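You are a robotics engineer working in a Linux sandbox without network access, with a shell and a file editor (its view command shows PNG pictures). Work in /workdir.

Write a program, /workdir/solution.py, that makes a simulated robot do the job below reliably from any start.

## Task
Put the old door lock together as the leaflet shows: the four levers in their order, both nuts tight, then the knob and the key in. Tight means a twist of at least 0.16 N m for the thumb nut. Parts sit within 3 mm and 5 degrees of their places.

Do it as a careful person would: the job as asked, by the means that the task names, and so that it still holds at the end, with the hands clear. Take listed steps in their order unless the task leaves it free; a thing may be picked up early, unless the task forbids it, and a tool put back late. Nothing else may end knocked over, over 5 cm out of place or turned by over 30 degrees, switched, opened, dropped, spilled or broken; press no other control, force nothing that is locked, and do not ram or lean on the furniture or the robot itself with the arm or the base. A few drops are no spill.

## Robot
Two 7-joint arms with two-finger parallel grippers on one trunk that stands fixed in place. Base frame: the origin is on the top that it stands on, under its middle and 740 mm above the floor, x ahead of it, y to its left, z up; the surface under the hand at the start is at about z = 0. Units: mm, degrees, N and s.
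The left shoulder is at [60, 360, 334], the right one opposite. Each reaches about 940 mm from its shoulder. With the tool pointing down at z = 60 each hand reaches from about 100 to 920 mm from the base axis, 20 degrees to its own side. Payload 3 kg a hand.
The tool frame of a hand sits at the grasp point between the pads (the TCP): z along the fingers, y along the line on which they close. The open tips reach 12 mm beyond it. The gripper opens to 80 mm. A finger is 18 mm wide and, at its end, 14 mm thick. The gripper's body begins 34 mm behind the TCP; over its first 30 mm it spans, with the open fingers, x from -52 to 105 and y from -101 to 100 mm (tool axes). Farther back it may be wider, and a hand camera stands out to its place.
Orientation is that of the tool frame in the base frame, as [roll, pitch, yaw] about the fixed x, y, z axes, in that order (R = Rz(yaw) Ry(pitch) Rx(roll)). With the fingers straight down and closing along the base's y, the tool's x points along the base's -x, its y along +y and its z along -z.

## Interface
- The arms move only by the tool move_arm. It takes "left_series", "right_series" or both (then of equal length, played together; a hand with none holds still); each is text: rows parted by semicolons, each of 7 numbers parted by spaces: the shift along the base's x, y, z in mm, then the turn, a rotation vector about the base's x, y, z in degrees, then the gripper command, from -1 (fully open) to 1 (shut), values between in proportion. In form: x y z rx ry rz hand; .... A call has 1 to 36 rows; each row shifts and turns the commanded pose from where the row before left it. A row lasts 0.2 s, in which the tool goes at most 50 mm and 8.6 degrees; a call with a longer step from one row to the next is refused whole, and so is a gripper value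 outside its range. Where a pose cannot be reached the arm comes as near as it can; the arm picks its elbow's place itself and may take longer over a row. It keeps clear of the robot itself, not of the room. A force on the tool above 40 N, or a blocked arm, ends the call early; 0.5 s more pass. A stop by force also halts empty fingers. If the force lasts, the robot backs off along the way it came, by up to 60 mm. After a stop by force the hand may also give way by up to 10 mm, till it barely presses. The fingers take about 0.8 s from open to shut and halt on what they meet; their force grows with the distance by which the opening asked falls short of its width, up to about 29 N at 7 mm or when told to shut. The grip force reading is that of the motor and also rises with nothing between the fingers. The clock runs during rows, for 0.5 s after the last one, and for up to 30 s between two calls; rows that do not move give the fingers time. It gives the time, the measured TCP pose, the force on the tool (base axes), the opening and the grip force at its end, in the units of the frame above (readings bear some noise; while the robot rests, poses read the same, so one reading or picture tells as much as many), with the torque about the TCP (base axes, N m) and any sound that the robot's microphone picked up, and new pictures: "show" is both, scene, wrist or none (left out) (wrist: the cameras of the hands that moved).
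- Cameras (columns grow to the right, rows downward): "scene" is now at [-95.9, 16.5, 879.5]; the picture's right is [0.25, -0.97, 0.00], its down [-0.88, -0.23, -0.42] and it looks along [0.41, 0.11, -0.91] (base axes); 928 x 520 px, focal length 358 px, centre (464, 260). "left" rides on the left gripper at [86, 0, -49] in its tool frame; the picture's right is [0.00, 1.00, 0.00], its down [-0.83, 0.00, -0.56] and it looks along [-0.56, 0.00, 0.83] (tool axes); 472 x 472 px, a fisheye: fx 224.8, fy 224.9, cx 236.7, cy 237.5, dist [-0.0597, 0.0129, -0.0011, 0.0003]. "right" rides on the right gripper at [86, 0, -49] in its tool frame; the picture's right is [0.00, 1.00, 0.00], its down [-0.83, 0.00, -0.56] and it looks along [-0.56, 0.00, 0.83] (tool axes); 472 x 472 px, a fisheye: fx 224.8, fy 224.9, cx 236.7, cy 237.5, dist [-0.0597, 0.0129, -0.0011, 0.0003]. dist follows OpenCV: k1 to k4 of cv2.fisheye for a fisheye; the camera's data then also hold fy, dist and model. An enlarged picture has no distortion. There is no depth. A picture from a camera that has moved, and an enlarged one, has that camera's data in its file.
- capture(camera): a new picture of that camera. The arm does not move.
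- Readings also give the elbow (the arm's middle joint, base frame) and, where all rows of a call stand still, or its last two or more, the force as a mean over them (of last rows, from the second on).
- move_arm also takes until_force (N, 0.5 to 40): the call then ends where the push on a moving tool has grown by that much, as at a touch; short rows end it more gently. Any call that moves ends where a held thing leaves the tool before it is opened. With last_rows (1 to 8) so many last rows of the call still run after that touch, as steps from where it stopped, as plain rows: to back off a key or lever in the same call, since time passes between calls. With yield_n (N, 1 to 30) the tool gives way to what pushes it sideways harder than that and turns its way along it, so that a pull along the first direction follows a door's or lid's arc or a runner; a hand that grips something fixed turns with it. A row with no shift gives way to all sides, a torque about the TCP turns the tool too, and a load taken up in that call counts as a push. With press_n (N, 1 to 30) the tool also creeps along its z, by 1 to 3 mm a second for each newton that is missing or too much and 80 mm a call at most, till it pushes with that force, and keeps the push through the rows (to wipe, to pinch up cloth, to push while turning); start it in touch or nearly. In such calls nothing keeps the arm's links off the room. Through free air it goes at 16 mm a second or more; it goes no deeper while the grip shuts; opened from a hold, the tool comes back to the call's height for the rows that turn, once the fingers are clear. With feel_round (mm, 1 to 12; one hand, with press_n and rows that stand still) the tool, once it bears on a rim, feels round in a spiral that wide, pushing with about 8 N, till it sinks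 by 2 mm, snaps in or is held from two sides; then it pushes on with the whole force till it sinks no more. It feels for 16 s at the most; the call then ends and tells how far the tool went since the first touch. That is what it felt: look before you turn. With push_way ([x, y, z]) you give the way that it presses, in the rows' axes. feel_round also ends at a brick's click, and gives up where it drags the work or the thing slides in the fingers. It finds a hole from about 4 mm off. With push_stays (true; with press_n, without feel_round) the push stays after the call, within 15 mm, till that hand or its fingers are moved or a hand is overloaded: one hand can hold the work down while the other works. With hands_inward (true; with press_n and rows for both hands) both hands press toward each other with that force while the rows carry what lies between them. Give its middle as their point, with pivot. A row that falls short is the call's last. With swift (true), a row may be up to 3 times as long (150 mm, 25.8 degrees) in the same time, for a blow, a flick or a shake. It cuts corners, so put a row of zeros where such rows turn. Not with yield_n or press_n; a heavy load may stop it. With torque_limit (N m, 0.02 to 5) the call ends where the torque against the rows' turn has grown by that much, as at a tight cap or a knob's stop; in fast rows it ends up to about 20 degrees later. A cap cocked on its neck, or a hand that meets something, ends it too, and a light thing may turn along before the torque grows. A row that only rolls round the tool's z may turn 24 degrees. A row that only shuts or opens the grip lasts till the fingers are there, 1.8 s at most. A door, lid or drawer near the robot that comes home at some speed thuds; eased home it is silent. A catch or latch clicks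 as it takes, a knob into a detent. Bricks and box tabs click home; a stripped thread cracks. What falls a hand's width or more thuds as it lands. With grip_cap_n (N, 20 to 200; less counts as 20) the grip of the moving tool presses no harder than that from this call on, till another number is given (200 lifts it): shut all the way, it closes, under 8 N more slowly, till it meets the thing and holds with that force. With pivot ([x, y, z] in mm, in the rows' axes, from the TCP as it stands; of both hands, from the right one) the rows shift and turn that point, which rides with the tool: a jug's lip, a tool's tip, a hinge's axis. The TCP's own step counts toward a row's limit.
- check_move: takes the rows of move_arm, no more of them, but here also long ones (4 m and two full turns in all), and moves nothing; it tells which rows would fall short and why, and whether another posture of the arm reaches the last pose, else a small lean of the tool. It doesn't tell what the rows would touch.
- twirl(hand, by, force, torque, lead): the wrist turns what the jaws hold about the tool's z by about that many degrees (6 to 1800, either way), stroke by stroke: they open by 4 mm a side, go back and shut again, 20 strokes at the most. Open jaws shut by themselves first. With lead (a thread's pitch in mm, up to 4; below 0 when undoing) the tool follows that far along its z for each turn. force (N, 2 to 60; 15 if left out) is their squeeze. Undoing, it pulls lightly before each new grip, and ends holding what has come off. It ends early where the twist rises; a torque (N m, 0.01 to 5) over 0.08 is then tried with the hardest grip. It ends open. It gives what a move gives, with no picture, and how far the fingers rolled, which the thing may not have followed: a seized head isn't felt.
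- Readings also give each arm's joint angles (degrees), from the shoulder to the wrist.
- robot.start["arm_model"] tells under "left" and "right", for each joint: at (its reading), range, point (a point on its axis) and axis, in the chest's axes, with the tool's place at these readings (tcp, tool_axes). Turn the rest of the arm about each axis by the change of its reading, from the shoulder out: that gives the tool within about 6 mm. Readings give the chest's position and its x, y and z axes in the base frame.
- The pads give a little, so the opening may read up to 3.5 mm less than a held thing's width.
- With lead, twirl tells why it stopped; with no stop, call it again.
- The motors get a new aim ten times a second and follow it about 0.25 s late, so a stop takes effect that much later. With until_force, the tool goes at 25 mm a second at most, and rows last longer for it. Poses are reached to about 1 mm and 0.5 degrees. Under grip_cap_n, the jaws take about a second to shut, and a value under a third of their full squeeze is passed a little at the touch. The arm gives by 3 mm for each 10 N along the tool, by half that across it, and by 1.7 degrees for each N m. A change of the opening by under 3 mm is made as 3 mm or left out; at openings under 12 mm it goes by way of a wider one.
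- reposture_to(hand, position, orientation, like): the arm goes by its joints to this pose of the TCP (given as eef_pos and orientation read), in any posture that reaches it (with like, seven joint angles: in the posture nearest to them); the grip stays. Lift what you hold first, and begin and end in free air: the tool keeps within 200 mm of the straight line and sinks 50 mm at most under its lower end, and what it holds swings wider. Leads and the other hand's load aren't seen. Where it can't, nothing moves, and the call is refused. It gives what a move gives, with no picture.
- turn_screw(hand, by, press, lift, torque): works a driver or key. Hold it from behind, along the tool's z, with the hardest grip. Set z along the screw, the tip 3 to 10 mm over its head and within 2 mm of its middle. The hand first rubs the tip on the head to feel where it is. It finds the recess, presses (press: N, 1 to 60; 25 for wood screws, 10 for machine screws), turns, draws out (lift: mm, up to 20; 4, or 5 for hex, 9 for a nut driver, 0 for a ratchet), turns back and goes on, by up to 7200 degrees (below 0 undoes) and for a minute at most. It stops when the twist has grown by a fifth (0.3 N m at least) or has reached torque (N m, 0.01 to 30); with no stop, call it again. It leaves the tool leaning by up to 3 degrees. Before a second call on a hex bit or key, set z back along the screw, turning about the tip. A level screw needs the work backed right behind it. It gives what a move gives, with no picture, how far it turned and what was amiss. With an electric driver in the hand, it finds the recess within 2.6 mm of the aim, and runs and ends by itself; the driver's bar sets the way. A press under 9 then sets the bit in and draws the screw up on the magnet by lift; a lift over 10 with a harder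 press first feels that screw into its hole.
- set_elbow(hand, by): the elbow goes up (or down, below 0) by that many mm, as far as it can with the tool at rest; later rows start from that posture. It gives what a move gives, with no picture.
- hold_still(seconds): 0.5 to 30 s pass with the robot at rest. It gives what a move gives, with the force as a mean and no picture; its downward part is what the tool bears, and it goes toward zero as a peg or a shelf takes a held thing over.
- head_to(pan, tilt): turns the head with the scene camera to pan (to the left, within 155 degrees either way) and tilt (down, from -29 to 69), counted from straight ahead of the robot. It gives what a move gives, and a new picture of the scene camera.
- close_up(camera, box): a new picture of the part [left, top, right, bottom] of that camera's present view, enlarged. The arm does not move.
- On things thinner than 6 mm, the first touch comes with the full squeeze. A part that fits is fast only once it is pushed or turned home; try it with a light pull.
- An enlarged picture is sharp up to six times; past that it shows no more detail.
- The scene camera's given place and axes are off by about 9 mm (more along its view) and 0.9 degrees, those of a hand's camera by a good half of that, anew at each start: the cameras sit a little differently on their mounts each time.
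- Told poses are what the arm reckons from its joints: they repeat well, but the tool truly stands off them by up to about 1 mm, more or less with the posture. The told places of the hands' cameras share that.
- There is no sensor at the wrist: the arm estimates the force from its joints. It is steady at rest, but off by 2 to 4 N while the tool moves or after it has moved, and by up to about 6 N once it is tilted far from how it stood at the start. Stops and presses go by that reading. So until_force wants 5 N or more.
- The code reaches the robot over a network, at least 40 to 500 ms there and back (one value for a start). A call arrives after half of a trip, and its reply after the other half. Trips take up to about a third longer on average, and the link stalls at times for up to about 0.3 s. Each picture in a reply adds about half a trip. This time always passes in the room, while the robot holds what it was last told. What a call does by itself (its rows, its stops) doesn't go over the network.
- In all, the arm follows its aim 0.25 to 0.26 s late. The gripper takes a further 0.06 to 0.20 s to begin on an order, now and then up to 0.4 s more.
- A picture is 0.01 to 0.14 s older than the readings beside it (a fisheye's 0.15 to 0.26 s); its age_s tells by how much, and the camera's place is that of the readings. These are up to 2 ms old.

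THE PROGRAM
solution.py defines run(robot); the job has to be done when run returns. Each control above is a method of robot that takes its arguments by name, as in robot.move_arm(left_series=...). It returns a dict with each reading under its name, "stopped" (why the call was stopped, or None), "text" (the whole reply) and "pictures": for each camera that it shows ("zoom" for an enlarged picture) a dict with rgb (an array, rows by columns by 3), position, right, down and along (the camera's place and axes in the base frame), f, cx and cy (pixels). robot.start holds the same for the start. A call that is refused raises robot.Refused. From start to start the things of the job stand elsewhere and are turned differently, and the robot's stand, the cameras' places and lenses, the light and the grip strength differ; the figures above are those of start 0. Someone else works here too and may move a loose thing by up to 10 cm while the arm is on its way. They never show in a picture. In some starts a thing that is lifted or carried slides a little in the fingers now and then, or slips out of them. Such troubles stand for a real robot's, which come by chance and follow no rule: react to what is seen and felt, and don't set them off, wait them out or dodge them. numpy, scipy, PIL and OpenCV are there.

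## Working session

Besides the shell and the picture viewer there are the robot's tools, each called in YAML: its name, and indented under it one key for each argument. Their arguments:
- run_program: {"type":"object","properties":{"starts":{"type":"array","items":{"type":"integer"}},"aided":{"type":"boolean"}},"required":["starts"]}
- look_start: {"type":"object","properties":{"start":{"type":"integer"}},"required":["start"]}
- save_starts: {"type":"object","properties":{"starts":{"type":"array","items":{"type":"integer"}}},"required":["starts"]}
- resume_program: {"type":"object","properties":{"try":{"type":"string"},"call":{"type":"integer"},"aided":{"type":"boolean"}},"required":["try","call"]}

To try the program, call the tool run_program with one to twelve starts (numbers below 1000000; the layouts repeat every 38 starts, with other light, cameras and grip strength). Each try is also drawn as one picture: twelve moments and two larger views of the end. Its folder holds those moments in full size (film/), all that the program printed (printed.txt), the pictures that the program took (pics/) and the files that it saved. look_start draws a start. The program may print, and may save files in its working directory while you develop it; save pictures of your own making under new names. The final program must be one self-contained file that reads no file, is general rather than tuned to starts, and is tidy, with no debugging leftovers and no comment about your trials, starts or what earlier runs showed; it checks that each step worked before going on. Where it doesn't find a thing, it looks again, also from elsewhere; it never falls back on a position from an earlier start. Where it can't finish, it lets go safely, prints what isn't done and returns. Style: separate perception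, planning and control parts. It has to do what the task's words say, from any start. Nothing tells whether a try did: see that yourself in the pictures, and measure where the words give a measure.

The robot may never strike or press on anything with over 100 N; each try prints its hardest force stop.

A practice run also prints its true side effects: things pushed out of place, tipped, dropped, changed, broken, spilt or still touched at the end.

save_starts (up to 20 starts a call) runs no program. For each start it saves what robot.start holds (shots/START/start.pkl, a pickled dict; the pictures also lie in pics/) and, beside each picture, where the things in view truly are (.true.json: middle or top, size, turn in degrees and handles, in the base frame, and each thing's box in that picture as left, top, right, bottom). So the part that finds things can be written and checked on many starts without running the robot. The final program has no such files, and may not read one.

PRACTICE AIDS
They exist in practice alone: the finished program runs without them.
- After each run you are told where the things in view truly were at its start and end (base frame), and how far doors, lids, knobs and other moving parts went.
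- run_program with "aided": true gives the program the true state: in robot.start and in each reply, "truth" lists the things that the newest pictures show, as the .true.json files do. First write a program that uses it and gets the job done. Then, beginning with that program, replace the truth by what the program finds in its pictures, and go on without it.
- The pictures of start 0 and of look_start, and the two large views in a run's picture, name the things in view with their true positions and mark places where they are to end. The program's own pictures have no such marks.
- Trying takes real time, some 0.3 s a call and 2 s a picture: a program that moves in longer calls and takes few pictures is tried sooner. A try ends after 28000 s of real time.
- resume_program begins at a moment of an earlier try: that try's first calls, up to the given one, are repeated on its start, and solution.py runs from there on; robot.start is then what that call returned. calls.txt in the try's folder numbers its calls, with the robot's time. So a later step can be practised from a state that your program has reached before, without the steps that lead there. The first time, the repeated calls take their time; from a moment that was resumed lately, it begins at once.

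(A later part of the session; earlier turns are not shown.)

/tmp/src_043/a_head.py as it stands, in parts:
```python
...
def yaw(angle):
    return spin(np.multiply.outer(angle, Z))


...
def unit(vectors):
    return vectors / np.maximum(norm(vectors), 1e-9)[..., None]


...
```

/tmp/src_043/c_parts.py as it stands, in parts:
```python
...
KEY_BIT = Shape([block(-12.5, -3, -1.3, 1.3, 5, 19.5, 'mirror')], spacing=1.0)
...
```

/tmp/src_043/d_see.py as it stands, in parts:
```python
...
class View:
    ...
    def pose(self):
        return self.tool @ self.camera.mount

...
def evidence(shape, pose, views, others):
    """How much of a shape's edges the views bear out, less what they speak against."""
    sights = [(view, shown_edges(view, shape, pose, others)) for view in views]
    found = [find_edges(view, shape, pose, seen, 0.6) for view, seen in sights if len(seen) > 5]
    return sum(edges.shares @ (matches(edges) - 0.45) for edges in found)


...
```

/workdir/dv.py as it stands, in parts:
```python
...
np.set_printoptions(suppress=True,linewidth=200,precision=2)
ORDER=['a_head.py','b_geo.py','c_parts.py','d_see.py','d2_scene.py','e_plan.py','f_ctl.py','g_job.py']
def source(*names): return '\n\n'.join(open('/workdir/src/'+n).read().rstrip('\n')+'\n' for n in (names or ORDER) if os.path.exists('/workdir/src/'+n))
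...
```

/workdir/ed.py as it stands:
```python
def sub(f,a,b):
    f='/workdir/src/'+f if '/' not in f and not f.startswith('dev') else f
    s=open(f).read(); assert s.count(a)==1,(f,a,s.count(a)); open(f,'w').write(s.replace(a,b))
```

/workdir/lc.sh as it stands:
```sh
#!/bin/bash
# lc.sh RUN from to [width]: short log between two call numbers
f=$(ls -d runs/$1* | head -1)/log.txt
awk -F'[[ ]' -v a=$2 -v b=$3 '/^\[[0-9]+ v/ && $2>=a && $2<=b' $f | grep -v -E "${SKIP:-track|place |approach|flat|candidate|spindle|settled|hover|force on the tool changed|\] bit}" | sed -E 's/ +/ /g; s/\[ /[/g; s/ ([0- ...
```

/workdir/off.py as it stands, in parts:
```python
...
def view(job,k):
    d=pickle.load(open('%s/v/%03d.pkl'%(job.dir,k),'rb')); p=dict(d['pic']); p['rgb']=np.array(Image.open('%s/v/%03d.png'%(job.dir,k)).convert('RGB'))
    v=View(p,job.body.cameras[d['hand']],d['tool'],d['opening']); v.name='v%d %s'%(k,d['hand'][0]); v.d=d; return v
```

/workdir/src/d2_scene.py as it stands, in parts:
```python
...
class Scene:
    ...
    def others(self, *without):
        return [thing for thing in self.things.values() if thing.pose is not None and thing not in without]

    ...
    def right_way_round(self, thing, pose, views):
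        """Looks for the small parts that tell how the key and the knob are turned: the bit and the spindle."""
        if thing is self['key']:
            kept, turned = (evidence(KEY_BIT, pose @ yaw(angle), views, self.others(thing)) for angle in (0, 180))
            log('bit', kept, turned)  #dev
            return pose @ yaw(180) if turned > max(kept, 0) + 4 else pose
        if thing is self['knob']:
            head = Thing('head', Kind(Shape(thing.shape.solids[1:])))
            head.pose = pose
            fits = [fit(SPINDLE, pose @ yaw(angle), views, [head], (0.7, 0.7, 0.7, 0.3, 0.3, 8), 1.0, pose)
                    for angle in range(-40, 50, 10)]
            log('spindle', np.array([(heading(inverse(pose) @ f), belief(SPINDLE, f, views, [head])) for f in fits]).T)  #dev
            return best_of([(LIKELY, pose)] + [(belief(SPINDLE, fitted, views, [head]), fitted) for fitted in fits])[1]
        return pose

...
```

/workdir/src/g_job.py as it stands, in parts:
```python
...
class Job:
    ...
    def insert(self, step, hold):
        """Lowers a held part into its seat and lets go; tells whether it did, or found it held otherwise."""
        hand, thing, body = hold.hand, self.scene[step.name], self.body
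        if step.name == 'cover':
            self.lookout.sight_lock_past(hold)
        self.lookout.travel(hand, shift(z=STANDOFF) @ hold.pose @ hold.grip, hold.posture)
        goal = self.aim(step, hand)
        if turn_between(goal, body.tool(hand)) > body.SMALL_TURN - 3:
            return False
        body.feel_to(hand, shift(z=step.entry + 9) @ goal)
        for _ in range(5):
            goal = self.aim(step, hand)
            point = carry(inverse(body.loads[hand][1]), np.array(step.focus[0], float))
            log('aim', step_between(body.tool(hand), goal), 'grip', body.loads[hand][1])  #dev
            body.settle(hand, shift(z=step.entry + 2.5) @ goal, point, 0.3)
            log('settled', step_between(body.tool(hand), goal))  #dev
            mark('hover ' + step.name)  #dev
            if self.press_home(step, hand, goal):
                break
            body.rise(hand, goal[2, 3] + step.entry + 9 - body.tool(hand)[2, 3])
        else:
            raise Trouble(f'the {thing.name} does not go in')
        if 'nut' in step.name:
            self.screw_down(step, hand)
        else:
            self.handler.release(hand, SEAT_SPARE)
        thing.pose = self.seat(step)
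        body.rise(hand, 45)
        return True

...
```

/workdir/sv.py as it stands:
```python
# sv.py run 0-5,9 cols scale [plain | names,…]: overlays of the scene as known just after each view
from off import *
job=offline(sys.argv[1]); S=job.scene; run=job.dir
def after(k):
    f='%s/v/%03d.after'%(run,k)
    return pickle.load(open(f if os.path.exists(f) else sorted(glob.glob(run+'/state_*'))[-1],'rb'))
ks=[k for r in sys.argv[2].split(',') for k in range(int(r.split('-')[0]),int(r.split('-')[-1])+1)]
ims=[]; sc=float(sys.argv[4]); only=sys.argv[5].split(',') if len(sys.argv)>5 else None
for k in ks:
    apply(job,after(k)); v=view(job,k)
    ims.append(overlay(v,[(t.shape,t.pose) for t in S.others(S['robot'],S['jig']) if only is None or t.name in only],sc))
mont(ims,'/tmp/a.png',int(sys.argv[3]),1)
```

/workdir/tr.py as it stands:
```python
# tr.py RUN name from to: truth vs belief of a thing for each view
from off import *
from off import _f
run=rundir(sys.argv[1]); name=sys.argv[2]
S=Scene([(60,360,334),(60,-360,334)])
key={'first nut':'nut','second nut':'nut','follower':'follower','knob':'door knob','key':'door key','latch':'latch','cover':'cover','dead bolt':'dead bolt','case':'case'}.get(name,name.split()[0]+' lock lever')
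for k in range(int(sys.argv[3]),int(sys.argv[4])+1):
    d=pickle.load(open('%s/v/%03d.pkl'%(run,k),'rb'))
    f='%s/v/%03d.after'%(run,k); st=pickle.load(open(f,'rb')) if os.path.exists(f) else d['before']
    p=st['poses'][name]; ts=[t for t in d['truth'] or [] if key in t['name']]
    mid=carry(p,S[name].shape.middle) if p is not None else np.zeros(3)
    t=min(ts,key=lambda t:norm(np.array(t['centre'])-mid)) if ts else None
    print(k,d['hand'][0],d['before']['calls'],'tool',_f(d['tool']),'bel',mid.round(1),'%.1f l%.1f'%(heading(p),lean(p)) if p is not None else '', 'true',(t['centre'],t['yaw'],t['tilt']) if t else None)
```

resume_program:
  try: "runs/042_start14"
  call: 575
  aided: true

```text
start 14: the program ran to its end; ended at 2016 s after 491 calls; force stops 0; side effects: none; picture: runs/044_start14/film.png
truly, at the start (base frame, mm): dead bolt middle [372.0, 393.0, 16.0], turned -53.0 degrees; brass lock lever middle [295.0, 353.0, 16.0], turned -22.0 degrees; steel lock lever middle [258.0, 260.0, 16.0], turned -22.0 degrees; copper lock lever middle [314.0, 399.0, 16.0], turned -22.0 degrees; black lock lever middle [277.0, 307.0, 16.0], turned -22.0 degrees; latch bolt middle [341.0, 220.0, 11.0], turned 40.0 degrees; brass follower middle [513.0, 327.0, 11.0], turned 176.0 degrees; lock cover middle [324.0, -276.0, 9.0], turned -88.0 degrees; white door knob middle [91.0, -228.0, 33.0], turned -140.0 degrees; iron door key middle [471.0, -246.0, 43.0], turned -102.0 degrees; thumb nut middle [199.0, 61.0, 8.0], turned 47.0 degrees; thumb nut middle [259.0, -419.0, 8.0], turned -124.0 degrees; leaflet middle [653.0, -25.0, 133.0], turned -93.0 degrees; knob block middle [481.0, -198.0, 13.0], turned -102.0 degrees; lock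 case middle [350.0, 0.0, 30.0], turned -90.0 degrees; lock parts board middle [269.0, 283.0, 8.0], turned -112.0 degrees
truly, at the end (base frame, mm): dead bolt middle [329.0, 39.0, 24.0], turned -91.0 degrees; brass lock lever middle [329.0, 20.0, 20.0], turned -91.0 degrees; latch bolt middle [375.0, 18.0, 22.0], turned -90.0 degrees; lock cover middle [350.0, 0.0, 43.0], turned -90.0 degrees; white door knob middle [350.0, -40.0, 53.0], turned 0.0 degrees; iron door key middle [356.0, 27.0, 54.0], turned -89.0 degrees; thumb nut middle [316.0, -56.0, 45.0], turned -77.0 degrees; thumb nut middle [356.0, 58.0, 45.0], turned 60.0 degrees; lock case middle [350.0, 0.0, 30.0], turned -90.0 degrees; leaflet middle [653.0, -25.0, 133.0], turned -93.0 degrees; knob block middle [481.0, -198.0, 13.0], turned -101.0 degrees; lock parts board middle [269.0, 283.0, 8.0], turned -112.0 degrees
```

```bash
cd /workdir && grep -E "TT|bit |aim|press|felt|TROUBLE|Trace|Error|sits" runs/044_start14/log.txt | cut -c1-190
```

```text
[576 v0 15s] press [-0.33 -0.18  1.32  0.6   0.15  0.17] [-0.4, 4.1, 0.2]
[577 v1 15s] TT pressed <355.2 27.9 84.6 | 179.8 0.9 -89.7> 5.40 [-0.4, 4.1, 0.2] ([355.0, 27.0, 56.0], -90.0, 1)
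[580 v2 19s] TT risen <355.6 26.8 128.3 | 179.8 0.9 -89.7> 12.30 [-0.5, 1.0, -1.5] ([354.0, 32.0, 55.0], -90.0, 7)
[584 v5 26s] sits? key [-0.08  3.48  0.02 -6.28 -1.41 -0.05]
[589 v8 37s] sits? key [-1.25  3.38  0.06 -6.17 -1.68  0.29]
[599 v9 51s] TT centred 4 <353.8 28.8 148.7 | 180.0 0.1 90.1> 27.30 [-0.2, 0.0, -0.5] ([354.0, 32.0, 54.0], -91.0, 7)
[606 v10 63s] TT centred 26 <354.0 29.9 150.3 | 180.0 -0.3 -0.2> 48.30 [-0.7, 3.1, -2.3] ([355.0, 28.0, 54.0], -90.0, 0)
[610 v13 67s] sits? key [ 0.44 -0.9  -0.19 -0.09  0.35 -0.81]
[610 v13 67s] TT result True
[631 v20 103s] bit 30.50 -22.58
[636 v23 112s] bit 28.58 -26.12
[636 v23 112s] aim [ -0.36   0.89 -30.24   0.15  -0.06   1.05] grip <1.0 0.1 65.3 | -179.9 -0.1 -179.1>
[643 v23 123s] press [ 0.06  0.11  0.64 -0.15 -0.05 -0.05] [0.5, -0.8, 0.7]
[646 v24 131s] TT again <352.6 29.8 126.8 | 179.8 0.2 90.9> 12.30 [0.4, 0.9, 0.2] ([354.0, 28.0, 54.0], -89.0, 0)
[652 v27 138s] sits? key [ 1.23 -0.42  0.43  0.12 -0.05  0.36]
[652 v27 138s] TT result True
[676 v34 179s] bit 35.82 -28.56
[681 v37 191s] bit 29.74 -27.22
[681 v37 191s] aim [ -0.25   1.05 -29.64   0.01  -0.33   0.02] grip <0.3 -0.2 66.4 | 180.0 0.3 180.0>
[683 v37 199s] press [ 0.85 -0.55  0.54 -0.01  0.03 -0.32] [0.1, -2.3, 1.4]
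[686 v38 203s] TT again <354.1 29.7 129.3 | 179.6 0.3 89.7> 12.30 [0.1, -0.1, -0.6] ([354.0, 32.0, 54.0], -91.0, 8)
[692 v41 211s] sits? key [ 0.22  3.86  0.13 -7.24 -1.23 -0.66]
[697 v44 224s] sits? key [-1.2   3.75  0.06 -7.27 -1.83 -0.48]
[707 v45 240s] TT centred 4 <353.5 29.5 148.6 | 179.6 0.2 89.9> 26.70 [0.4, 0.3, -0.8] ([354.0, 32.0, 54.0], -90.0, 8)
[714 v46 253s] TT centred 26 <353.5 29.6 150.1 | -179.8 0.0 -180.0> 47.70 [-0.9, -0.7, -0.9] ([355.0, 28.0, 54.0], -90.0, 0)
[718 v49 258s] sits? key [-0.27 -0.68  0.14  0.07  0.08  0.25]
[718 v49 258s] TT result True
[741 v56 297s] bit 22.50 -21.33
[746 v59 307s] bit 32.69 -29.18
[746 v59 307s] aim [ -0.36  -0.43 -30.06   0.11  -0.35   0.23] grip <-0.2 -0.1 66.3 | 179.9 -0.3 179.8>
[748 v59 315s] press [ 0.46  0.23  1.16  0.39 -0.15 -0.23] [-2.3, -0.2, -1.7]
[751 v60 320s] TT again <353.2 31.2 129.1 | 179.4 -0.6 90.0> 12.30 [-1.2, 1.0, -1.0] ([355.0, 29.0, 54.0], -90.0, 0)
[757 v63 328s] sits? key [1.2  0.33 0.03 0.02 0.26 0.17]
[757 v63 328s] TT result True
[778 v70 365s] bit -23.04 3.55
[783 v73 373s] bit -18.02 -30.82
[783 v73 373s] aim [  0.18  -0.98 -30.75   0.33  -0.19   0.44] grip <0.5 -0.1 66.9 | -180.0 0.9 0.3>
[790 v73 384s] press [ 0.22  0.18  0.95 -0.03 -0.11  0.06] [0.0, -0.1, -0.2]
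[793 v74 390s] TT again <353.9 28.0 129.4 | -179.9 1.2 -89.1> 11.70 [0.0, 1.0, -1.8] ([354.0, 29.0, 54.0], -89.0, 0)
[800 v77 400s] sits? key [ 0.82  0.36 -0.1  -0.04  0.35  0.62]
[800 v77 400s] TT result True
[818 v84 432s] bit 31.61 -21.63
[823 v87 442s] bit 33.74 -32.02
[823 v87 442s] aim [  0.17   0.92 -29.99  -0.41   0.02   0.  ] grip <-0.4 -0.1 65.3 | 180.0 0.5 179.9>
[830 v87 455s] press [ 0.13  0.08  0.69 -0.39  0.08 -0.3 ] [-0.5, -0.8, 0.0]
[833 v88 463s] TT again <353.1 30.7 127.9 | 179.5 0.9 89.6> 12.30 [0.7, 0.6, -3.2] ([354.0, 30.0, 55.0], -90.0, 3)
[839 v91 471s] sits? key [-1.38  1.92 -1.82 -2.68 -0.85  0.59]
[844 v94 484s] sits? key [-0.7   1.77  0.52 -2.72  0.23 -0.78]
[844 v94 484s] TT result True
[855 v95 503s] TT toppled (-7, 0) <354.3 36.4 144.4 | 180.0 0.4 179.8> 48.30 [-0.3, 0.8, -1.3] ([354.0, 32.0, 55.0], -90.0, 7)
[859 v98 509s] sits? key [-1.27  3.4   0.57 -6.55 -0.45  0.21]
[866 v101 520s] sits? key [ 1.79  3.09  1.62 -6.55 -0.88 -0.2 ]
[873 v102 530s] TT centred 4 <353.7 30.0 146.8 | 179.5 -0.2 -90.1> 26.40 [-0.6, 1.4, -1.5] ([354.0, 32.0, 55.0], -90.0, 7)
[881 v103 544s] TT centred 26 <353.9 29.8 147.8 | -179.6 -0.6 -179.9> 48.60 [0.1, 1.1, -2.6] ([354.0, 28.0, 54.0], -90.0, 0)
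[885 v106 549s] sits? key [-0.53 -0.92  0.84 -0.11 -0.63  0.39]
[885 v106 549s] TT result True
[896 v107 570s] TT toppled (0, 6) <357.7 29.2 142.2 | -179.4 -0.3 90.5> 26.70 [-0.8, -2.4, -1.5] ([355.0, 32.0, 55.0], -89.0, 7)
[900 v110 577s] sits? key [ 1.    3.37  0.42 -6.4   0.13  0.61]
[905 v113 588s] sits? key [-0.69  3.34  0.2  -6.27  0.05  1.17]
[915 v114 601s] TT centred 4 <354.3 29.6 147.2 | 179.7 -0.4 -90.1> 27.00 [-0.4, 0.6, -1.9] ([355.0, 32.0, 55.0], -89.0, 7)
[922 v115 615s] TT centred 26 <354.6 29.1 149.6 | 179.7 0.0 0.0> 48.00 [-1.4, 0.3, -2.2] ([355.0, 28.0, 54.0], -89.0, 0)
[926 v118 619s] sits? key [ 0.74 -0.76  0.11  0.09  0.14  0.57]
[926 v118 619s] TT result True
[934 v119 637s] TT toppled (-5, -5) <353.8 29.9 143.0 | -179.8 -0.1 -90.3> 27.00 [0.1, -0.1, -2.1] ([353.0, 31.0, 55.0], -90.0, 5)
[938 v122 644s] sits? key [-0.53  2.41  0.33 -4.2  -2.17 -0.06]
[943 v125 656s] sits? key [-1.97  2.54  0.14 -4.33 -2.58  0.04]
[950 v126 669s] TT centred 4 <353.8 28.4 147.9 | -179.9 0.2 -90.1> 26.10 [0.5, -0.3, -1.5] ([354.0, 32.0, 55.0], -91.0, 6)
[957 v127 678s] TT centred 26 <353.5 28.4 149.7 | 180.0 -0.3 -0.1> 48.30 [0.3, 0.2, -2.1] ([355.0, 28.0, 54.0], -91.0, 0)
[961 v130 683s] sits? key [ 0.78 -0.6   0.1   0.04  0.11 -0.43]
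[961 v130 683s] TT result True
[969 v131 705s] TT toppled (5, 5) <356.0 27.3 142.4 | 179.9 0.0 -90.3> 26.40 [0.1, 0.3, -1.1] ([356.0, 27.0, 54.0], -90.0, 0)
[973 v134 712s] sits? key [ 0.79 -0.8  -0.18 -0.06  0.43 -0.53]
[973 v134 712s] TT result True
[980 v135 727s] TT toppled (0, -6) <348.9 28.4 143.4 | -179.9 -0.1 -90.4> 27.00 [-0.7, 0.3, -1.8] ([353.0, 30.0, 54.0], -91.0, 7)
[984 v138 734s] sits? key [-1.62  2.4   0.23 -4.49 -5.08 -0.17]
[989 v141 746s] sits? key [-3.27  2.39  0.18 -4.52 -5.64 -0.25]
[1000 v142 761s] TT centred 4 <354.5 28.7 147.5 | 179.7 0.2 89.8> 26.70 [-1.2, 1.1, -1.6] ([354.0, 32.0, 54.0], -91.0, 8)
[1008 v143 772s] TT centred 26 <354.6 29.0 149.2 | 179.9 -0.2 179.6> 47.70 [-1.6, -0.7, -2.4] ([353.0, 31.0, 54.0], -92.0, 7)
[1012 v146 777s] sits? key [-2.2   2.77  0.84 -5.56 -4.49 -1.7 ]
[1019 v149 788s] sits? key [-1.17  2.83  0.25 -5.81 -4.13 -1.58]
[1028 v150 801s] TT centred 4 <354.6 27.1 148.1 | 180.0 -0.1 -90.0> 27.00 [-0.8, 1.1, -1.6] ([354.0, 32.0, 54.0], -91.0, 8)
[1036 v151 811s] TT centred 26 <354.4 27.4 150.3 | -179.9 -0.3 179.7> 48.00 [-0.6, 0.8, -1.6] ([353.0, 31.0, 54.0], -90.0, 7)
[1040 v154 816s] sits? key [-2.65  2.77  0.05 -6.   -3.99  0.41]
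[1047 v157 827s] sits? key [-0.99  2.87  0.24 -6.05 -3.73  0.28]
[1055 v158 837s] TT centred 4 <354.8 28.7 148.4 | 180.0 0.1 89.9> 27.30 [-0.4, -0.1, -1.9] ([355.0, 31.0, 55.0], -90.0, 7)
[1062 v159 848s] TT centred 26 <354.4 28.9 150.4 | 179.9 0.0 -0.1> 48.30 [0.7, 0.3, -1.9] ([356.0, 27.0, 54.0], -89.0, 0)
[1066 v162 852s] sits? key [ 0.74 -0.75 -0.21 -0.03  0.08  0.7 ]
[1066 v162 852s] TT result True
```

```bash
cd /workdir && cp runs/042_start14/start.pkl runs/044_start14/ && sed -i 's/        for _ in range(3):\n            key.pose/X/' src/g_job.py && OPENBLAS_NUM_THREADS=1 python3 sv.py 044_start14 67-72,81-83 3 1 key,cover; SKIP=zzz ./lc.sh 044_start14 765 784 170
```

```text
[765 v66] approach 22 False [0.14 -0.25 0.03 -0.09 0.12 0.17]
[766 v67] track key 0.88 [-0.13 -0.03 -0.24 0.7 0. 0.08]
[771 v67] approach 0 False [0.13 -0.27 0.47 0.01 0.02 -0.21]
[772 v67] gap 4.80 4.70
[773 v67] then seat <0 -0 66.5 | 180 0 0> <354.4 28.8 18.2 | 0 -0 -90>
[776 v69] track cover 0.92 [-0.48 -0.15 -0.14 0.29 0.03 -0.05]
[778 v70] track cover 0.65 [1.14 0.85 0.05 -0.23 -0.2 0.22]
[778 v70] track cover 0.70 [0.11 -0.21 -1.28 -0.17 0.1 0.18]
[778 v70] track key 0.73 [-0.01 0.12 -0.25 -0.53 -0.09 -0.11]
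[778 v70] bit -23.04 3.55
[781 v72] track cover 0.90 [0.19 -0.24 0.09 0.1 0.14 0.13]
[783 v73] track cover 0.65 [-0.08 0.58 -0.75 -0.08 0.15 -0.12]
[783 v73] track cover 0.68 [-1.18 -0.2 -1.74 -0.39 0.12 0.5 ]
[783 v73] track key 0.79 [0.13 -0.05 -0.17 -0.35 0.12 -0.16]
[783 v73] bit -18.02 -30.82
[783 v73] aim [0.18 -0.98 -30.75 0.33 -0.19 0.44] grip <0.5 -0.1 66.9 | -180 0.9 0.3>
```

View /tmp/a.png

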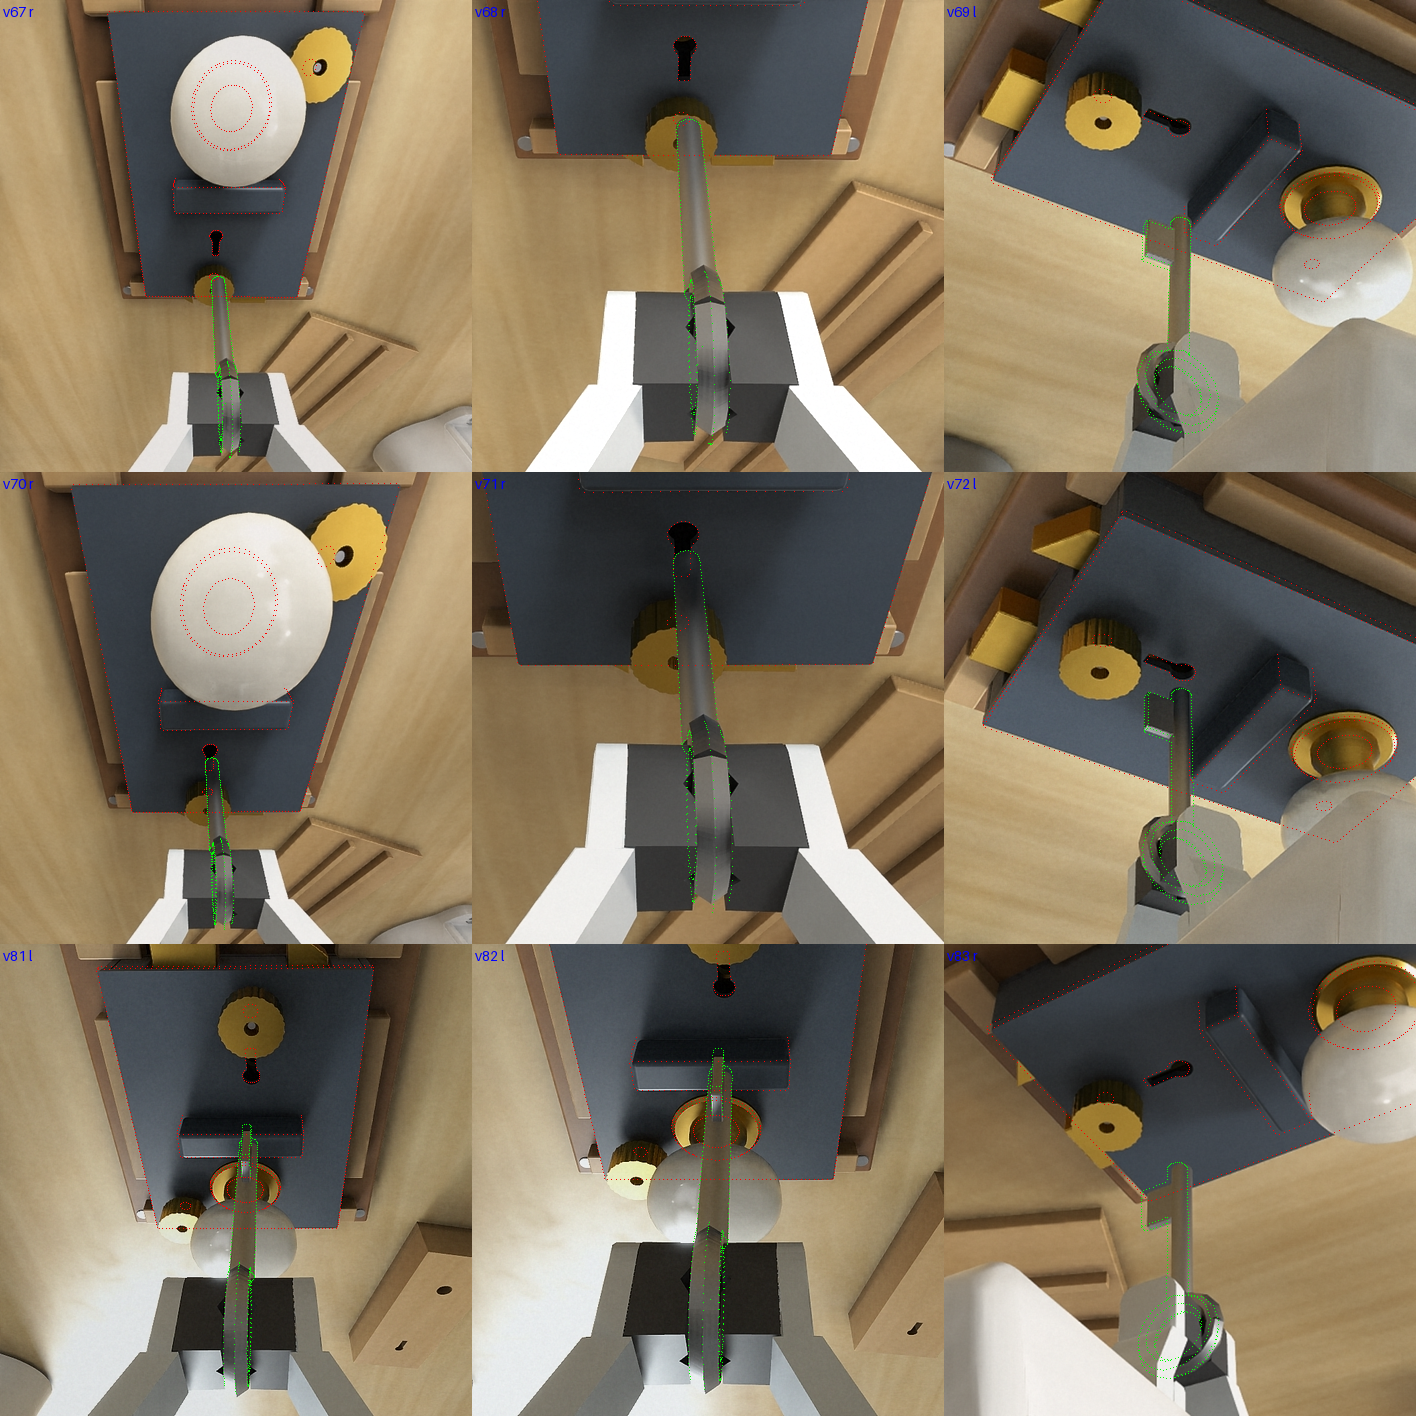

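```bash
cd /workdir && cat > /tmp/e1.py <<'EOF'
import sys; sys.path.insert(0,'/workdir')
from ed import sub
sub('d2_scene.py','''            kept, turned = (evidence(KEY_BIT, pose @ yaw(angle), views, self.others(thing)) for angle in (0, 180))
''','''            views = [view for view in views if abs(unit(view.eye - thing.middle) @ pose[:3, 1]) > 0.25]
            kept, turned = (evidence(KEY_BIT, pose @ yaw(angle), views, self.others(thing)) for angle in (0, 180))
''')
sub('g_job.py','''        for _ in range(3):
            key.pose''','''        for _ in range(5):
            key.pose''')
EOF
python3 /tmp/e1.py; SKIP="track cover" ./lc.sh 042_start14 634 2000 150 | head -70;  OPENBLAS_NUM_THREADS=1 python3 tr.py 042_start14 key 206 240 | cut -c1-170
```

```text
[634 v206] then seat <0 0 66.5 | -180 0 -180> <355.4 29.1 16 | -0 -0.2 -90>
[642 v210] aim [-0.3 0.65 -29.74 -0.05 0.01 -0.44] grip <0 0 66.5 | -180 0 -180>
[648 v210] settled [-0.4 0.25 -23.34 -0.05 0.01 -0.34]
[648 v210] ===== hover key (527 MB)
[649 v210] stopped move_arm stopped in row 5 (right hand): the force on the tool changed by as much as was asked
[649 v210] press [0.3 -0.05 20.24 0.05 -0.01 0.34] [-1.4, -0.2, 0.8]
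[650 v210] felt [0.6 1.65 18.54 -0.05 0.29 -0.86] [-2.5, -1.8, 6.1]
[653 v212] aim [-0.69 -2.6 -27.39 0.43 -0.17 0.14] grip <0 0 66.5 | -180 0 -180>
[655 v212] settled [-0.09 -0.1 -23.49 0.23 -0.16 0.14]
[655 v212] ===== hover key (527 MB)
[656 v212] stopped move_arm stopped in row 7 (right hand): the force on the tool changed by as much as was asked
[656 v212] press [-0.01 0.3 18.49 -0.23 0.26 -0.14] [0.6, 0.1, -0.5]
[657 v212] felt [1.89 -1.2 17.69 0.57 0.76 -0.33] [-4.7, 2.8, 7.8]
[660 v214] aim [-2.78 4.31 -27.35 0.1 -0.08 0.08] grip <0 0 66.5 | -180 0 -180>
[664 v214] settled [0.12 -0.39 -23.45 0.2 -0.08 -0.02]
[664 v214] ===== hover key (527 MB)
[665 v214] stopped move_arm stopped in row 6 (right hand): the force on the tool changed by as much as was asked
[665 v214] press [0.08 0.49 18.35 -0.2 0.08 -0.08] [0.2, 0.1, -0.4]
[666 v214] felt [1.08 -1.01 17.55 0.7 0.38 -0.78] [-3.5, 3.5, 5.1]
[669 v216] aim [-1.77 4.33 -26.54 0.12 -0.37 0.59] grip <0 0 66.5 | -180 0 -180>
[671 v216] settled [-0.47 0.13 -23.54 0.12 -0.37 0.09]
[671 v216] ===== hover key (527 MB)
[672 v216] stopped move_arm stopped in row 7 (right hand): the force on the tool changed by as much as was asked
[672 v216] press [-0.13 0.27 16.94 0.28 -0.13 -0.09] [-1.1, 0.4, 0.9]
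[673 v216] felt [1.27 1.87 17.24 0.47 0.48 0.62] [-5.3, 0.2, 5.8]
[676 v218] aim [-2.28 -1.37 -28.28 -0.07 0.58 0.25] grip <0 0 66.5 | -180 0 -180>
[682 v218] settled [0.32 -0.27 -23.28 -0.07 0.58 0.25]
[682 v218] ===== hover key (527 MB)
[683 v218] stopped move_arm stopped in row 6 (right hand): the force on the tool changed by as much as was asked
[683 v218] press [-0.52 0.07 17.68 -0.03 -0.48 -0.25] [-0.5, 0.3, 0.2]
[684 v218] felt [1.08 0.67 17.38 0.67 0.42 -0.05] [-7.3, 3.1, 5.3]
[685 v218] TROUBLE the key does not go in 
[691 v219] place 0 240
[693 v219] set down False <429.9 219.5 -2.7 | -0.1 0 59.7>
[702 v221] refine key 0.62 <439.8 201.8 5.3 | -91.1 -2.2 -41.3> [0.62 0.54
[702 v221] flat? 0.60 0.67 <440.5 201.6 3.2 | -90 -0 -40.9>
[702 v221] sits? key [107.8 200.8 -49.69 -40.04 84.54 36.07]
[702 v221] plan key hand left <0 -9.8 30.5 | -90 90 0> 3.61 3.61
[705 v222] track key 0.76 [-0.42 -0.16 -0.08 -0.34 -0.31 0.18]
[706 v222] approach 22 False [0.23 0.94 0.07 0.25 -0.01 -0.1 ]
[707 v223] track key 0.75 [0.33 0.08 -0.11 0.32 -0.61 0.12]
[709 v223] approach 0 False [-0.27 0.24 0.14 -0.24 -0.2 0.09]
[710 v223] gap 4.80 6.40
[712 v224] track key 0.82 [1.05 1.05 -0.97 0.45 0.91 -0.04]
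[712 v224] bit 13.40 -0.03
[712 v224] then hand <-0.2 -10.7 29 | -2.4 89.7 86.6> <341.8 14.8 265.4 | -20.4 -11.6 144.6>
[715 v225] track key 0.88 [-0.97 -1.4 1.38 -0.48 0.18 0.75]
[715 v225] bit 13.06 1.73
[719 v227] track key 0.74 [0.3 1.28 -0.78 -0.58 -0.46 -1.09]
[719 v227] bit 7.33 -12.15
[719 v227] track key 0.88 [-0.07 -0.08 0.23 -0.07 0.06 -0.01]
[720 v227] approach 22 False [0.06 -0.81 0.47 0.21 -0.12 0.07]
[722 v229] track key 0.73 [-0.08 0.11 -0.07 0.1 -0.1 -0.19]
[722 v229] bit 3.86 -13.03
[722 v229] track key 0.82 [0.37 -0.2 -0.17 -0.17 -0.1 -0.06]
[727 v229] approach 0 False [-0.71 0.46 -0.25 0.25 0.22 -0.15]
[728 v229] gap 5.10 4.70
[731 v229] then seat <0 0 66.5 | 180 0 0> <357.1 29.3 16.5 | 0.3 0 -90.1>
[737 v233] aim [0.39 -0.11 -30.41 0.02 -0.02 -0.19] grip <0 0 66.5 | 180 0 0>
[743 v233] settled [-0.11 -0.71 -24.01 0.52 -0.12 -0.19]
[743 v233] ===== hover key (532 MB)
[744 v233] stopped move_arm stopped in row 16 (right hand): the force on the tool changed by as much as was asked
[744 v233] press [0.11 0.51 4.31 -0.12 0.12 0.19] [-0.6, 0, -0.1]
[745 v233] stopped move_arm stopped in row 3 (right hand): it sank and bears again, or is held from two sides
[745 v233] felt [-2.69 1.21 0.91 -1.02 -0.28 -0.41] [1.7, 1.6, -0.3]
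[751 v236] track key 0.27 [0.11 2.27 -1.44 0.39 0.4 2.77]
[751 v236] track key 0.28 [0.04 2.18 0.05 -5.87 2.92 -1.41]
[756 v239] track key 0.30 [0.6 2.03 1.63 -0.36 -0.03 -1.68]
[756 v239] track key 0.29 [2.13 2.25 0.69 -6. -2.24 0.82]
[781 v242] track key 0.28 [-1.98 2.19 -1.28 0.53 0.14 1.72]
206 r 638 tool <355.7 29.3 147.9 | 180.0 0.4 89.7> bel [355.7  29.1 119.1] -90.3 l0.4 true ([356.0, 34.0, 120.0], 90.0, 7)
207 r 639 tool <355.7 29.3 147.9 | 180.0 0.4 89.7> bel [355.7  29.1 119.1] -90.3 l0.4 true ([356.0, 34.0, 120.0], 90.0, 7)
208 r 641 tool <355.8 28.9 112.9 | 179.5 0.0 90.6> bel [356.1  28.9  84.1] -89.4 l0.5 true ([356.0, 34.0, 85.0], 91.0, 7)
209 r 642 tool <355.8 28.9 112.9 | 179.5 0.0 90.6> bel [356.1  28.9  84.1] -89.4 l0.5 true ([356.0, 34.0, 85.0], 91.0, 7)
210 r 652 tool <356.8 31.2 110.5 | 179.7 0.3 89.8> bel [357.   31.   81.7] -90.2 l0.4 true ([357.0, 37.0, 84.0], 90.0, 9)
211 r 653 tool <356.8 31.2 110.5 | 179.7 0.3 89.8> bel [357.   31.   81.7] -90.2 l0.4 true ([357.0, 37.0, 84.0], 90.0, 9)
212 r 659 tool <358.3 24.4 110.3 | 179.6 0.1 89.8> bel [358.5  24.3  81.5] -90.2 l0.4 true ([358.0, 31.0, 84.0], 90.0, 10)
213 r 660 tool <358.3 24.4 110.3 | 179.6 0.1 89.8> bel [358.5  24.3  81.5] -90.2 l0.4 true ([359.0, 31.0, 84.0], 90.0, 10)
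214 r 668 tool <357.2 24.9 110.0 | 179.6 0.0 89.4> bel [357.4  24.9  81.2] -90.6 l0.4 true ([357.0, 31.0, 84.0], 89.0, 10)
215 r 669 tool <357.2 24.9 110.0 | 179.6 0.0 89.4> bel [357.4  24.9  81.2] -90.6 l0.4 true ([357.0, 31.0, 84.0], 89.0, 10)
216 r 675 tool <359.0 30.6 111.3 | 179.1 -0.1 89.6> bel [359.5  30.6  82.5] -90.4 l0.9 true ([359.0, 36.0, 86.0], 90.0, 9)
217 r 676 tool <359.0 30.6 111.3 | 179.1 -0.1 89.6> bel [359.5  30.6  82.5] -90.4 l0.9 true ([359.0, 36.0, 86.0], 90.0, 9)
218 r 691 tool <429.7 219.9 136.7 | -179.9 0.0 -119.8> bel [429.7 219.9 107.9] 60.2 l0.1 true ([427.0, 215.0, 111.0], -120.0, 9)
219 l 700 tool <436.7 207.9 175.2 | 180.0 -17.0 150.3> bel [429.8 219.6  35. ] 59.7 l0.1 true ([466.0, 231.0, 3.0], -41.0, 90)
220 l 702 tool <419.8 190.0 172.0 | -179.8 0.1 -120.1> bel [464.7 230.    4.5] -41.3 l91.1 true ([466.0, 231.0, 3.0], -41.0, 90)
221 l 705 tool <458.9 227.1 79.5 | -177.9 -1.3 -131.4> bel [464.3 229.9   4.4] -41.1 l91.2 true ([466.0, 231.0, 3.0], -41.0, 90)
222 l 707 tool <459.1 226.9 36.4 | -177.5 -1.0 -131.3> bel [464.6 230.    4.3] -41.1 l90.6 true ([466.0, 231.0, 3.0], -41.0, 90)
223 l 712 tool <459.9 225.1 79.7 | -176.9 -0.6 -131.0> bel [466.  231.1  68.9] -41.0 l90.9 true ([467.0, 231.0, 68.0], -41.0, 90)
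224 l 715 tool <347.2 11.4 295.4 | -147.7 66.9 83.7> bel [339.2  -1.  301.2] 145.1 l22.8 true ([340.0, 0.0, 300.0], 144.0, 23)
225 r 718 tool <335.5 -37.3 387.5 | 160.4 -11.5 145.2> bel [339.5   0.2 300.4] 144.1 l22.3 true ([340.0, 0.0, 300.0], 144.0, 23)
226 l 719 tool <347.3 11.5 295.2 | -147.7 66.8 83.8> bel [339.5   0.2 300.4] 144.1 l22.3 true ([340.0, 0.0, 300.0], 144.0, 23)
227 r 721 tool <337.0 -19.7 347.9 | 160.2 -11.0 144.2> bel [339.7   0.1 300.2] 143.8 l22.3 true ([340.0, 0.0, 300.0], 144.0, 23)
228 l 722 tool <347.2 11.5 295.2 | -147.7 66.8 83.8> bel [339.7   0.1 300.2] 143.8 l22.3 true ([340.0, 0.0, 300.0], 144.0, 23)
229 r 733 tool <356.9 29.4 147.7 | -179.5 0.2 -90.3> bel [357.2  29.5 118.9] -90.3 l0.5 true ([357.0, 30.0, 119.0], -90.0, 1)
230 r 734 tool <356.9 29.4 147.7 | -179.5 0.2 -90.3> bel [357.2  29.5 118.9] -90.3 l0.5 true ([357.0, 30.0, 119.0], -90.0, 1)
231 r 736 tool <356.1 28.4 113.4 | 180.0 0.3 -89.9> bel [356.1  28.6  84.6] -89.9 l0.3 true ([356.0, 29.0, 85.0], -90.0, 1)
232 r 737 tool <356.1 28.4 113.4 | 180.0 0.3 -89.9> bel [356.1  28.6  84.6] -89.9 l0.3 true ([356.0, 29.0, 85.0], -90.0, 1)
233 r 749 tool <437.9 19.3 182.0 | 180.0 15.0 -0.2> bel [356.5  28.5  54.2] -90.1 l0.3 true ([356.0, 33.0, 54.0], -90.0, 9)
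234 r 750 tool <437.9 19.3 182.0 | 180.0 15.0 -0.2> bel [356.5  28.5  54.2] -90.1 l0.3 true ([356.0, 33.0, 54.0], -90.0, 9)
235 r 751 tool <437.9 19.3 182.0 | 180.0 15.0 -0.2> bel [356.5  28.5  54.2] -90.1 l0.3 true ([356.0, 33.0, 54.0], -90.0, 9)
236 r 754 tool <275.3 37.2 182.1 | 179.8 15.1 180.0> bel [355.1  29.2  53.9] -89.9 l0.1 true ([356.0, 33.0, 54.0], -90.0, 9)
237 r 755 tool <275.3 37.2 182.1 | 179.8 15.1 180.0> bel [355.1  29.2  53.9] -89.9 l0.1 true ([356.0, 33.0, 54.0], -90.0, 9)
238 r 756 tool <275.3 37.2 182.1 | 179.8 15.1 180.0> bel [355.1  29.2  53.9] -89.9 l0.1 true ([356.0, 33.0, 54.0], -90.0, 9)
239 l 779 tool <427.7 35.8 185.4 | 180.0 15.1 0.2> bel [355.1  29.2  53.9] -89.9 l0.1 true ([355.0, 33.0, 54.0], -89.0, 8)
240 l 780 tool <427.7 35.8 185.4 | 180.0 15.1 0.2> bel [355.1  29.2  53.9] -89.9 l0.1 true ([355.0, 33.0, 54.0], -89.0, 8)
```

```bash
cd /workdir && SKIP="track|approach|settled|hover|aim|stopped|bit " ./lc.sh 042_start14 781 2000 150 | tail -32; n=$(ls runs/042_start14/v/*.png | wc -l); echo $n;  OPENBLAS_NUM_THREADS=1 python3 tr.py 042_start14 key 241 $((n-1)) | cut -c1-170 | awk '{k=$NF $(NF-1) $(NF-2) $(NF-3)} k!=p{print} {p=k}' | tail -12
```

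```text
[876 v266] candidate key 0.00 <489.4 -152.6 5 | 0 -0 78.4>
[876 v266] candidate key 0.50 <430.1 222.9 -0.3 | 0.6 -1.3 -116.4>
[880 v268] refine key 0.40 <444.2 247.7 -2.4 | 0.3 0.7 63.3> [0.4 0.39
[880 v268] candidate key 0.48 <437.2 236.3 -4.2 | 0.9 -1.6 -116.6>
[880 v268] candidate key 0.48 <426.9 216.4 -1.6 | 0.6 0.7 -116.1>
[880 v268] candidate key 0.33 <424.5 211.2 9.9 | 90 -3.4 153.3>
[880 v268] candidate key 0.32 <423.8 210.1 9.2 | -90 2.6 -26.4>
[880 v268] candidate key 0.29 <455.9 274.9 2 | -88.7 -2.6 153.7>
[905 v288] candidate key 0.22 <491.9 -151.2 6.7 | 0.5 -0.4 90.2>
[905 v288] candidate key 0.18 <471.3 -244.6 7 | -1.2 -0.1 -102.3>
[905 v288] candidate key 0.57 <242.8 -641.7 10.7 | 2 -0.9 -173.3>
[909 v290] refine key 0.42 <253.5 -645.7 18.9 | 0.6 0.5 37> [0.42 0.42
[909 v290] candidate key 0.57 <231.5 -643.3 -1 | 1.8 -0.5 -177.4>
[909 v290] candidate key 0.56 <256.5 -639.7 6.5 | 0.9 -0 -178.2>
[909 v290] candidate key 0.43 <425.5 210.8 12.1 | 90 -1.3 153.5>
[914 v292] refine key 0.29 <451.2 289.3 -6.1 | -0.4 -1.4 67.5> [0.29 0.23
[914 v292] candidate key 0.43 <771.2 -335.1 10.8 | 88.3 5.5 174.8>
[920 v294] refine key 0.31 <786.7 -287.4 11.7 | 88.9 -5.9 -0.7> [0.31 0.25
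[920 v294] candidate key 0.42 <788.4 -338.7 4.9 | -91.4 -8.1 1.9>
[960 v324] candidate key 0.32 <489.2 -152.3 5 | 0.1 -0.4 77.8>
[960 v324] candidate key 0.31 <471.5 -246.2 2.9 | -0.7 0.6 -108.2>
[960 v324] candidate key 0.49 <537.9 14.6 -1.7 | 0.1 -0.5 -164.7>
[964 v326] refine key 0.21 <543.8 20.3 4.1 | 0.2 -0.9 -157.3> [0.21 0.
[964 v326] candidate key 0.45 <558.8 21.8 -1.3 | -0.4 -0.9 22.7>
[964 v326] candidate key 0.43 <534.8 13.2 -3.4 | -0.5 0.4 14.7>
[964 v326] candidate key 0.42 <792.7 -521.5 1.1 | 90.1 -0.3 -6.8>
[971 v328] refine key 0.24 <785.1 -609.1 2.9 | 89.3 -1.6 -178.5> [0.24 0.23
[971 v328] candidate key 0.41 <775.9 -361.2 1.6 | 89.3 1.2 169.4>
[977 v330] refine key 0.24 <789.3 -331.9 -3.7 | 86.5 -1.4 -178.1> [0.24 0.23
[977 v330] candidate key 0.41 <795 -362.3 2 | 90.5 0.4 -171.7>
[977 v330] STOPPED the key is not found 
[982 v330] ===== end (670 MB)
330
241 l 781 tool <427.7 35.8 185.4 | 180.0 15.1 0.2> bel [355.1  29.2  53.9] -89.9 l0.1 true ([355.0, 33.0, 54.0], -89.0, 8)
249 r 806 tool <355.2 29.5 147.2 | 179.8 0.3 90.0> bel [355.3  29.3 118.4] -90.0 l0.4 true ([355.0, 33.0, 120.0], 90.0, 8)
251 r 809 tool <354.6 29.9 112.9 | 179.9 0.3 90.3> bel [354.7  29.7  84.1] -89.7 l0.3 true ([355.0, 33.0, 86.0], 90.0, 8)
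253 r 820 tool <354.3 27.4 109.8 | 180.0 0.1 90.3> bel [354.3  27.3  81. ] -89.7 l0.1 true ([354.0, 31.0, 84.0], 90.0, 9)
255 r 831 tool <353.9 26.9 110.0 | 179.8 -0.3 89.8> bel [354.   27.1  81.2] -90.2 l0.4 true ([354.0, 31.0, 84.0], 89.0, 10)
257 r 842 tool <350.7 28.7 109.9 | 179.1 0.2 90.1> bel [351.2  28.6  81.1] -89.9 l0.9 true ([351.0, 33.0, 84.0], 90.0, 9)
259 r 848 tool <355.0 25.0 109.8 | 179.2 0.2 90.6> bel [355.4  24.9  81. ] -89.4 l0.8 true ([355.0, 29.0, 85.0], 90.0, 9)
261 r 860 tool <430.6 220.2 137.1 | -180.0 0.1 -119.9> bel [430.6 220.2 108.3] 60.1 l0.1 true ([429.0, 217.0, 112.0], -120.0, 9)
262 l 869 tool <436.7 208.7 174.6 | 179.9 -17.0 150.0> bel [430.  219.8  34.4] 60.1 l0.0 true ([442.0, 244.0, 13.0], -117.0, 90)
```

```bash
cd /workdir && OPENBLAS_NUM_THREADS=1 python3 sv.py 042_start14 262-267 3 1 key,board; SKIP="zzz" ./lc.sh 042_start14 861 876 150 | tail; sed -n 420,441p src/d_see.py
```

```text
[862 v262] set down False <430 219.8 -3.3 | 0 0 60.1>
[871 v264] refine key 0.32 <425 212 -0.8 | 0.5 0.4 -117.2> [0.32 0.3
[876 v266] candidate key 0.00 <470.1 -246.7 5 | -0 0 -101.6>
[876 v266] candidate key 0.00 <489.4 -152.6 5 | 0 -0 78.4>
[876 v266] candidate key 0.50 <430.1 222.9 -0.3 | 0.6 -1.3 -116.4>
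    step, seeds = np.clip(shape.radius / 10, 3, 7), []
    for view, height in itertools.product(views, np.arange(0, relief.most.max() + 6, 12)):
        for rests in np.array_split(kind.tumbles, len(kind.tumbles) // 12 + 1):
            poses = guesses(kind, view, others, area, shift(z=height) @ rests, step)
            poses = poses[relief.misfit(shape, poses) < 7][:12000]
            seeds.append(poses[distinct(shape, poses, rough_ratings(shape, poses, view, 0.7 * step), 40, 2 * step)])
    poses = np.concatenate(seeds) if seeds else []
    for count, spread in ((1200, 1.0), (400, 0.8), (200, 0.6), (100, 0.4), (50, 0.3), (25, 0.2)) if len(poses) else ():
        def rated(poses):
            ratings = np.sort([rough_ratings(shape, poses, view, 0.7 * step * spread) for view in views], 0)
            return ratings[-2:].mean(0) - 0.02 * relief.misfit(shape, poses)

        poses = poses[distinct(shape, poses, rated(poses), count, 2 * step * spread)]
        steps = random.normal(size=(24000 // count, 6)) * spread * [step, step, 5, 10, 10, 10]
        steps[0] = 0
        tried = np.array([variants(pose, shift(*carry(pose, shape.middle)), steps) for pose in poses])
        poses = tried[np.arange(len(poses)), rated(tried.reshape(-1, 4, 4)).reshape(len(poses), -1).argmax(1)]
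    fits = [fit(shape, pose, views, others, kind.slack, 2) for pose in poses[:14]]
    return [(belief(shape, pose, views, others) - 0.02 * relief.misfit(shape, pose[None])[0], pose)
            for pose in fits if not sunk_into(shape, pose, others)]
```

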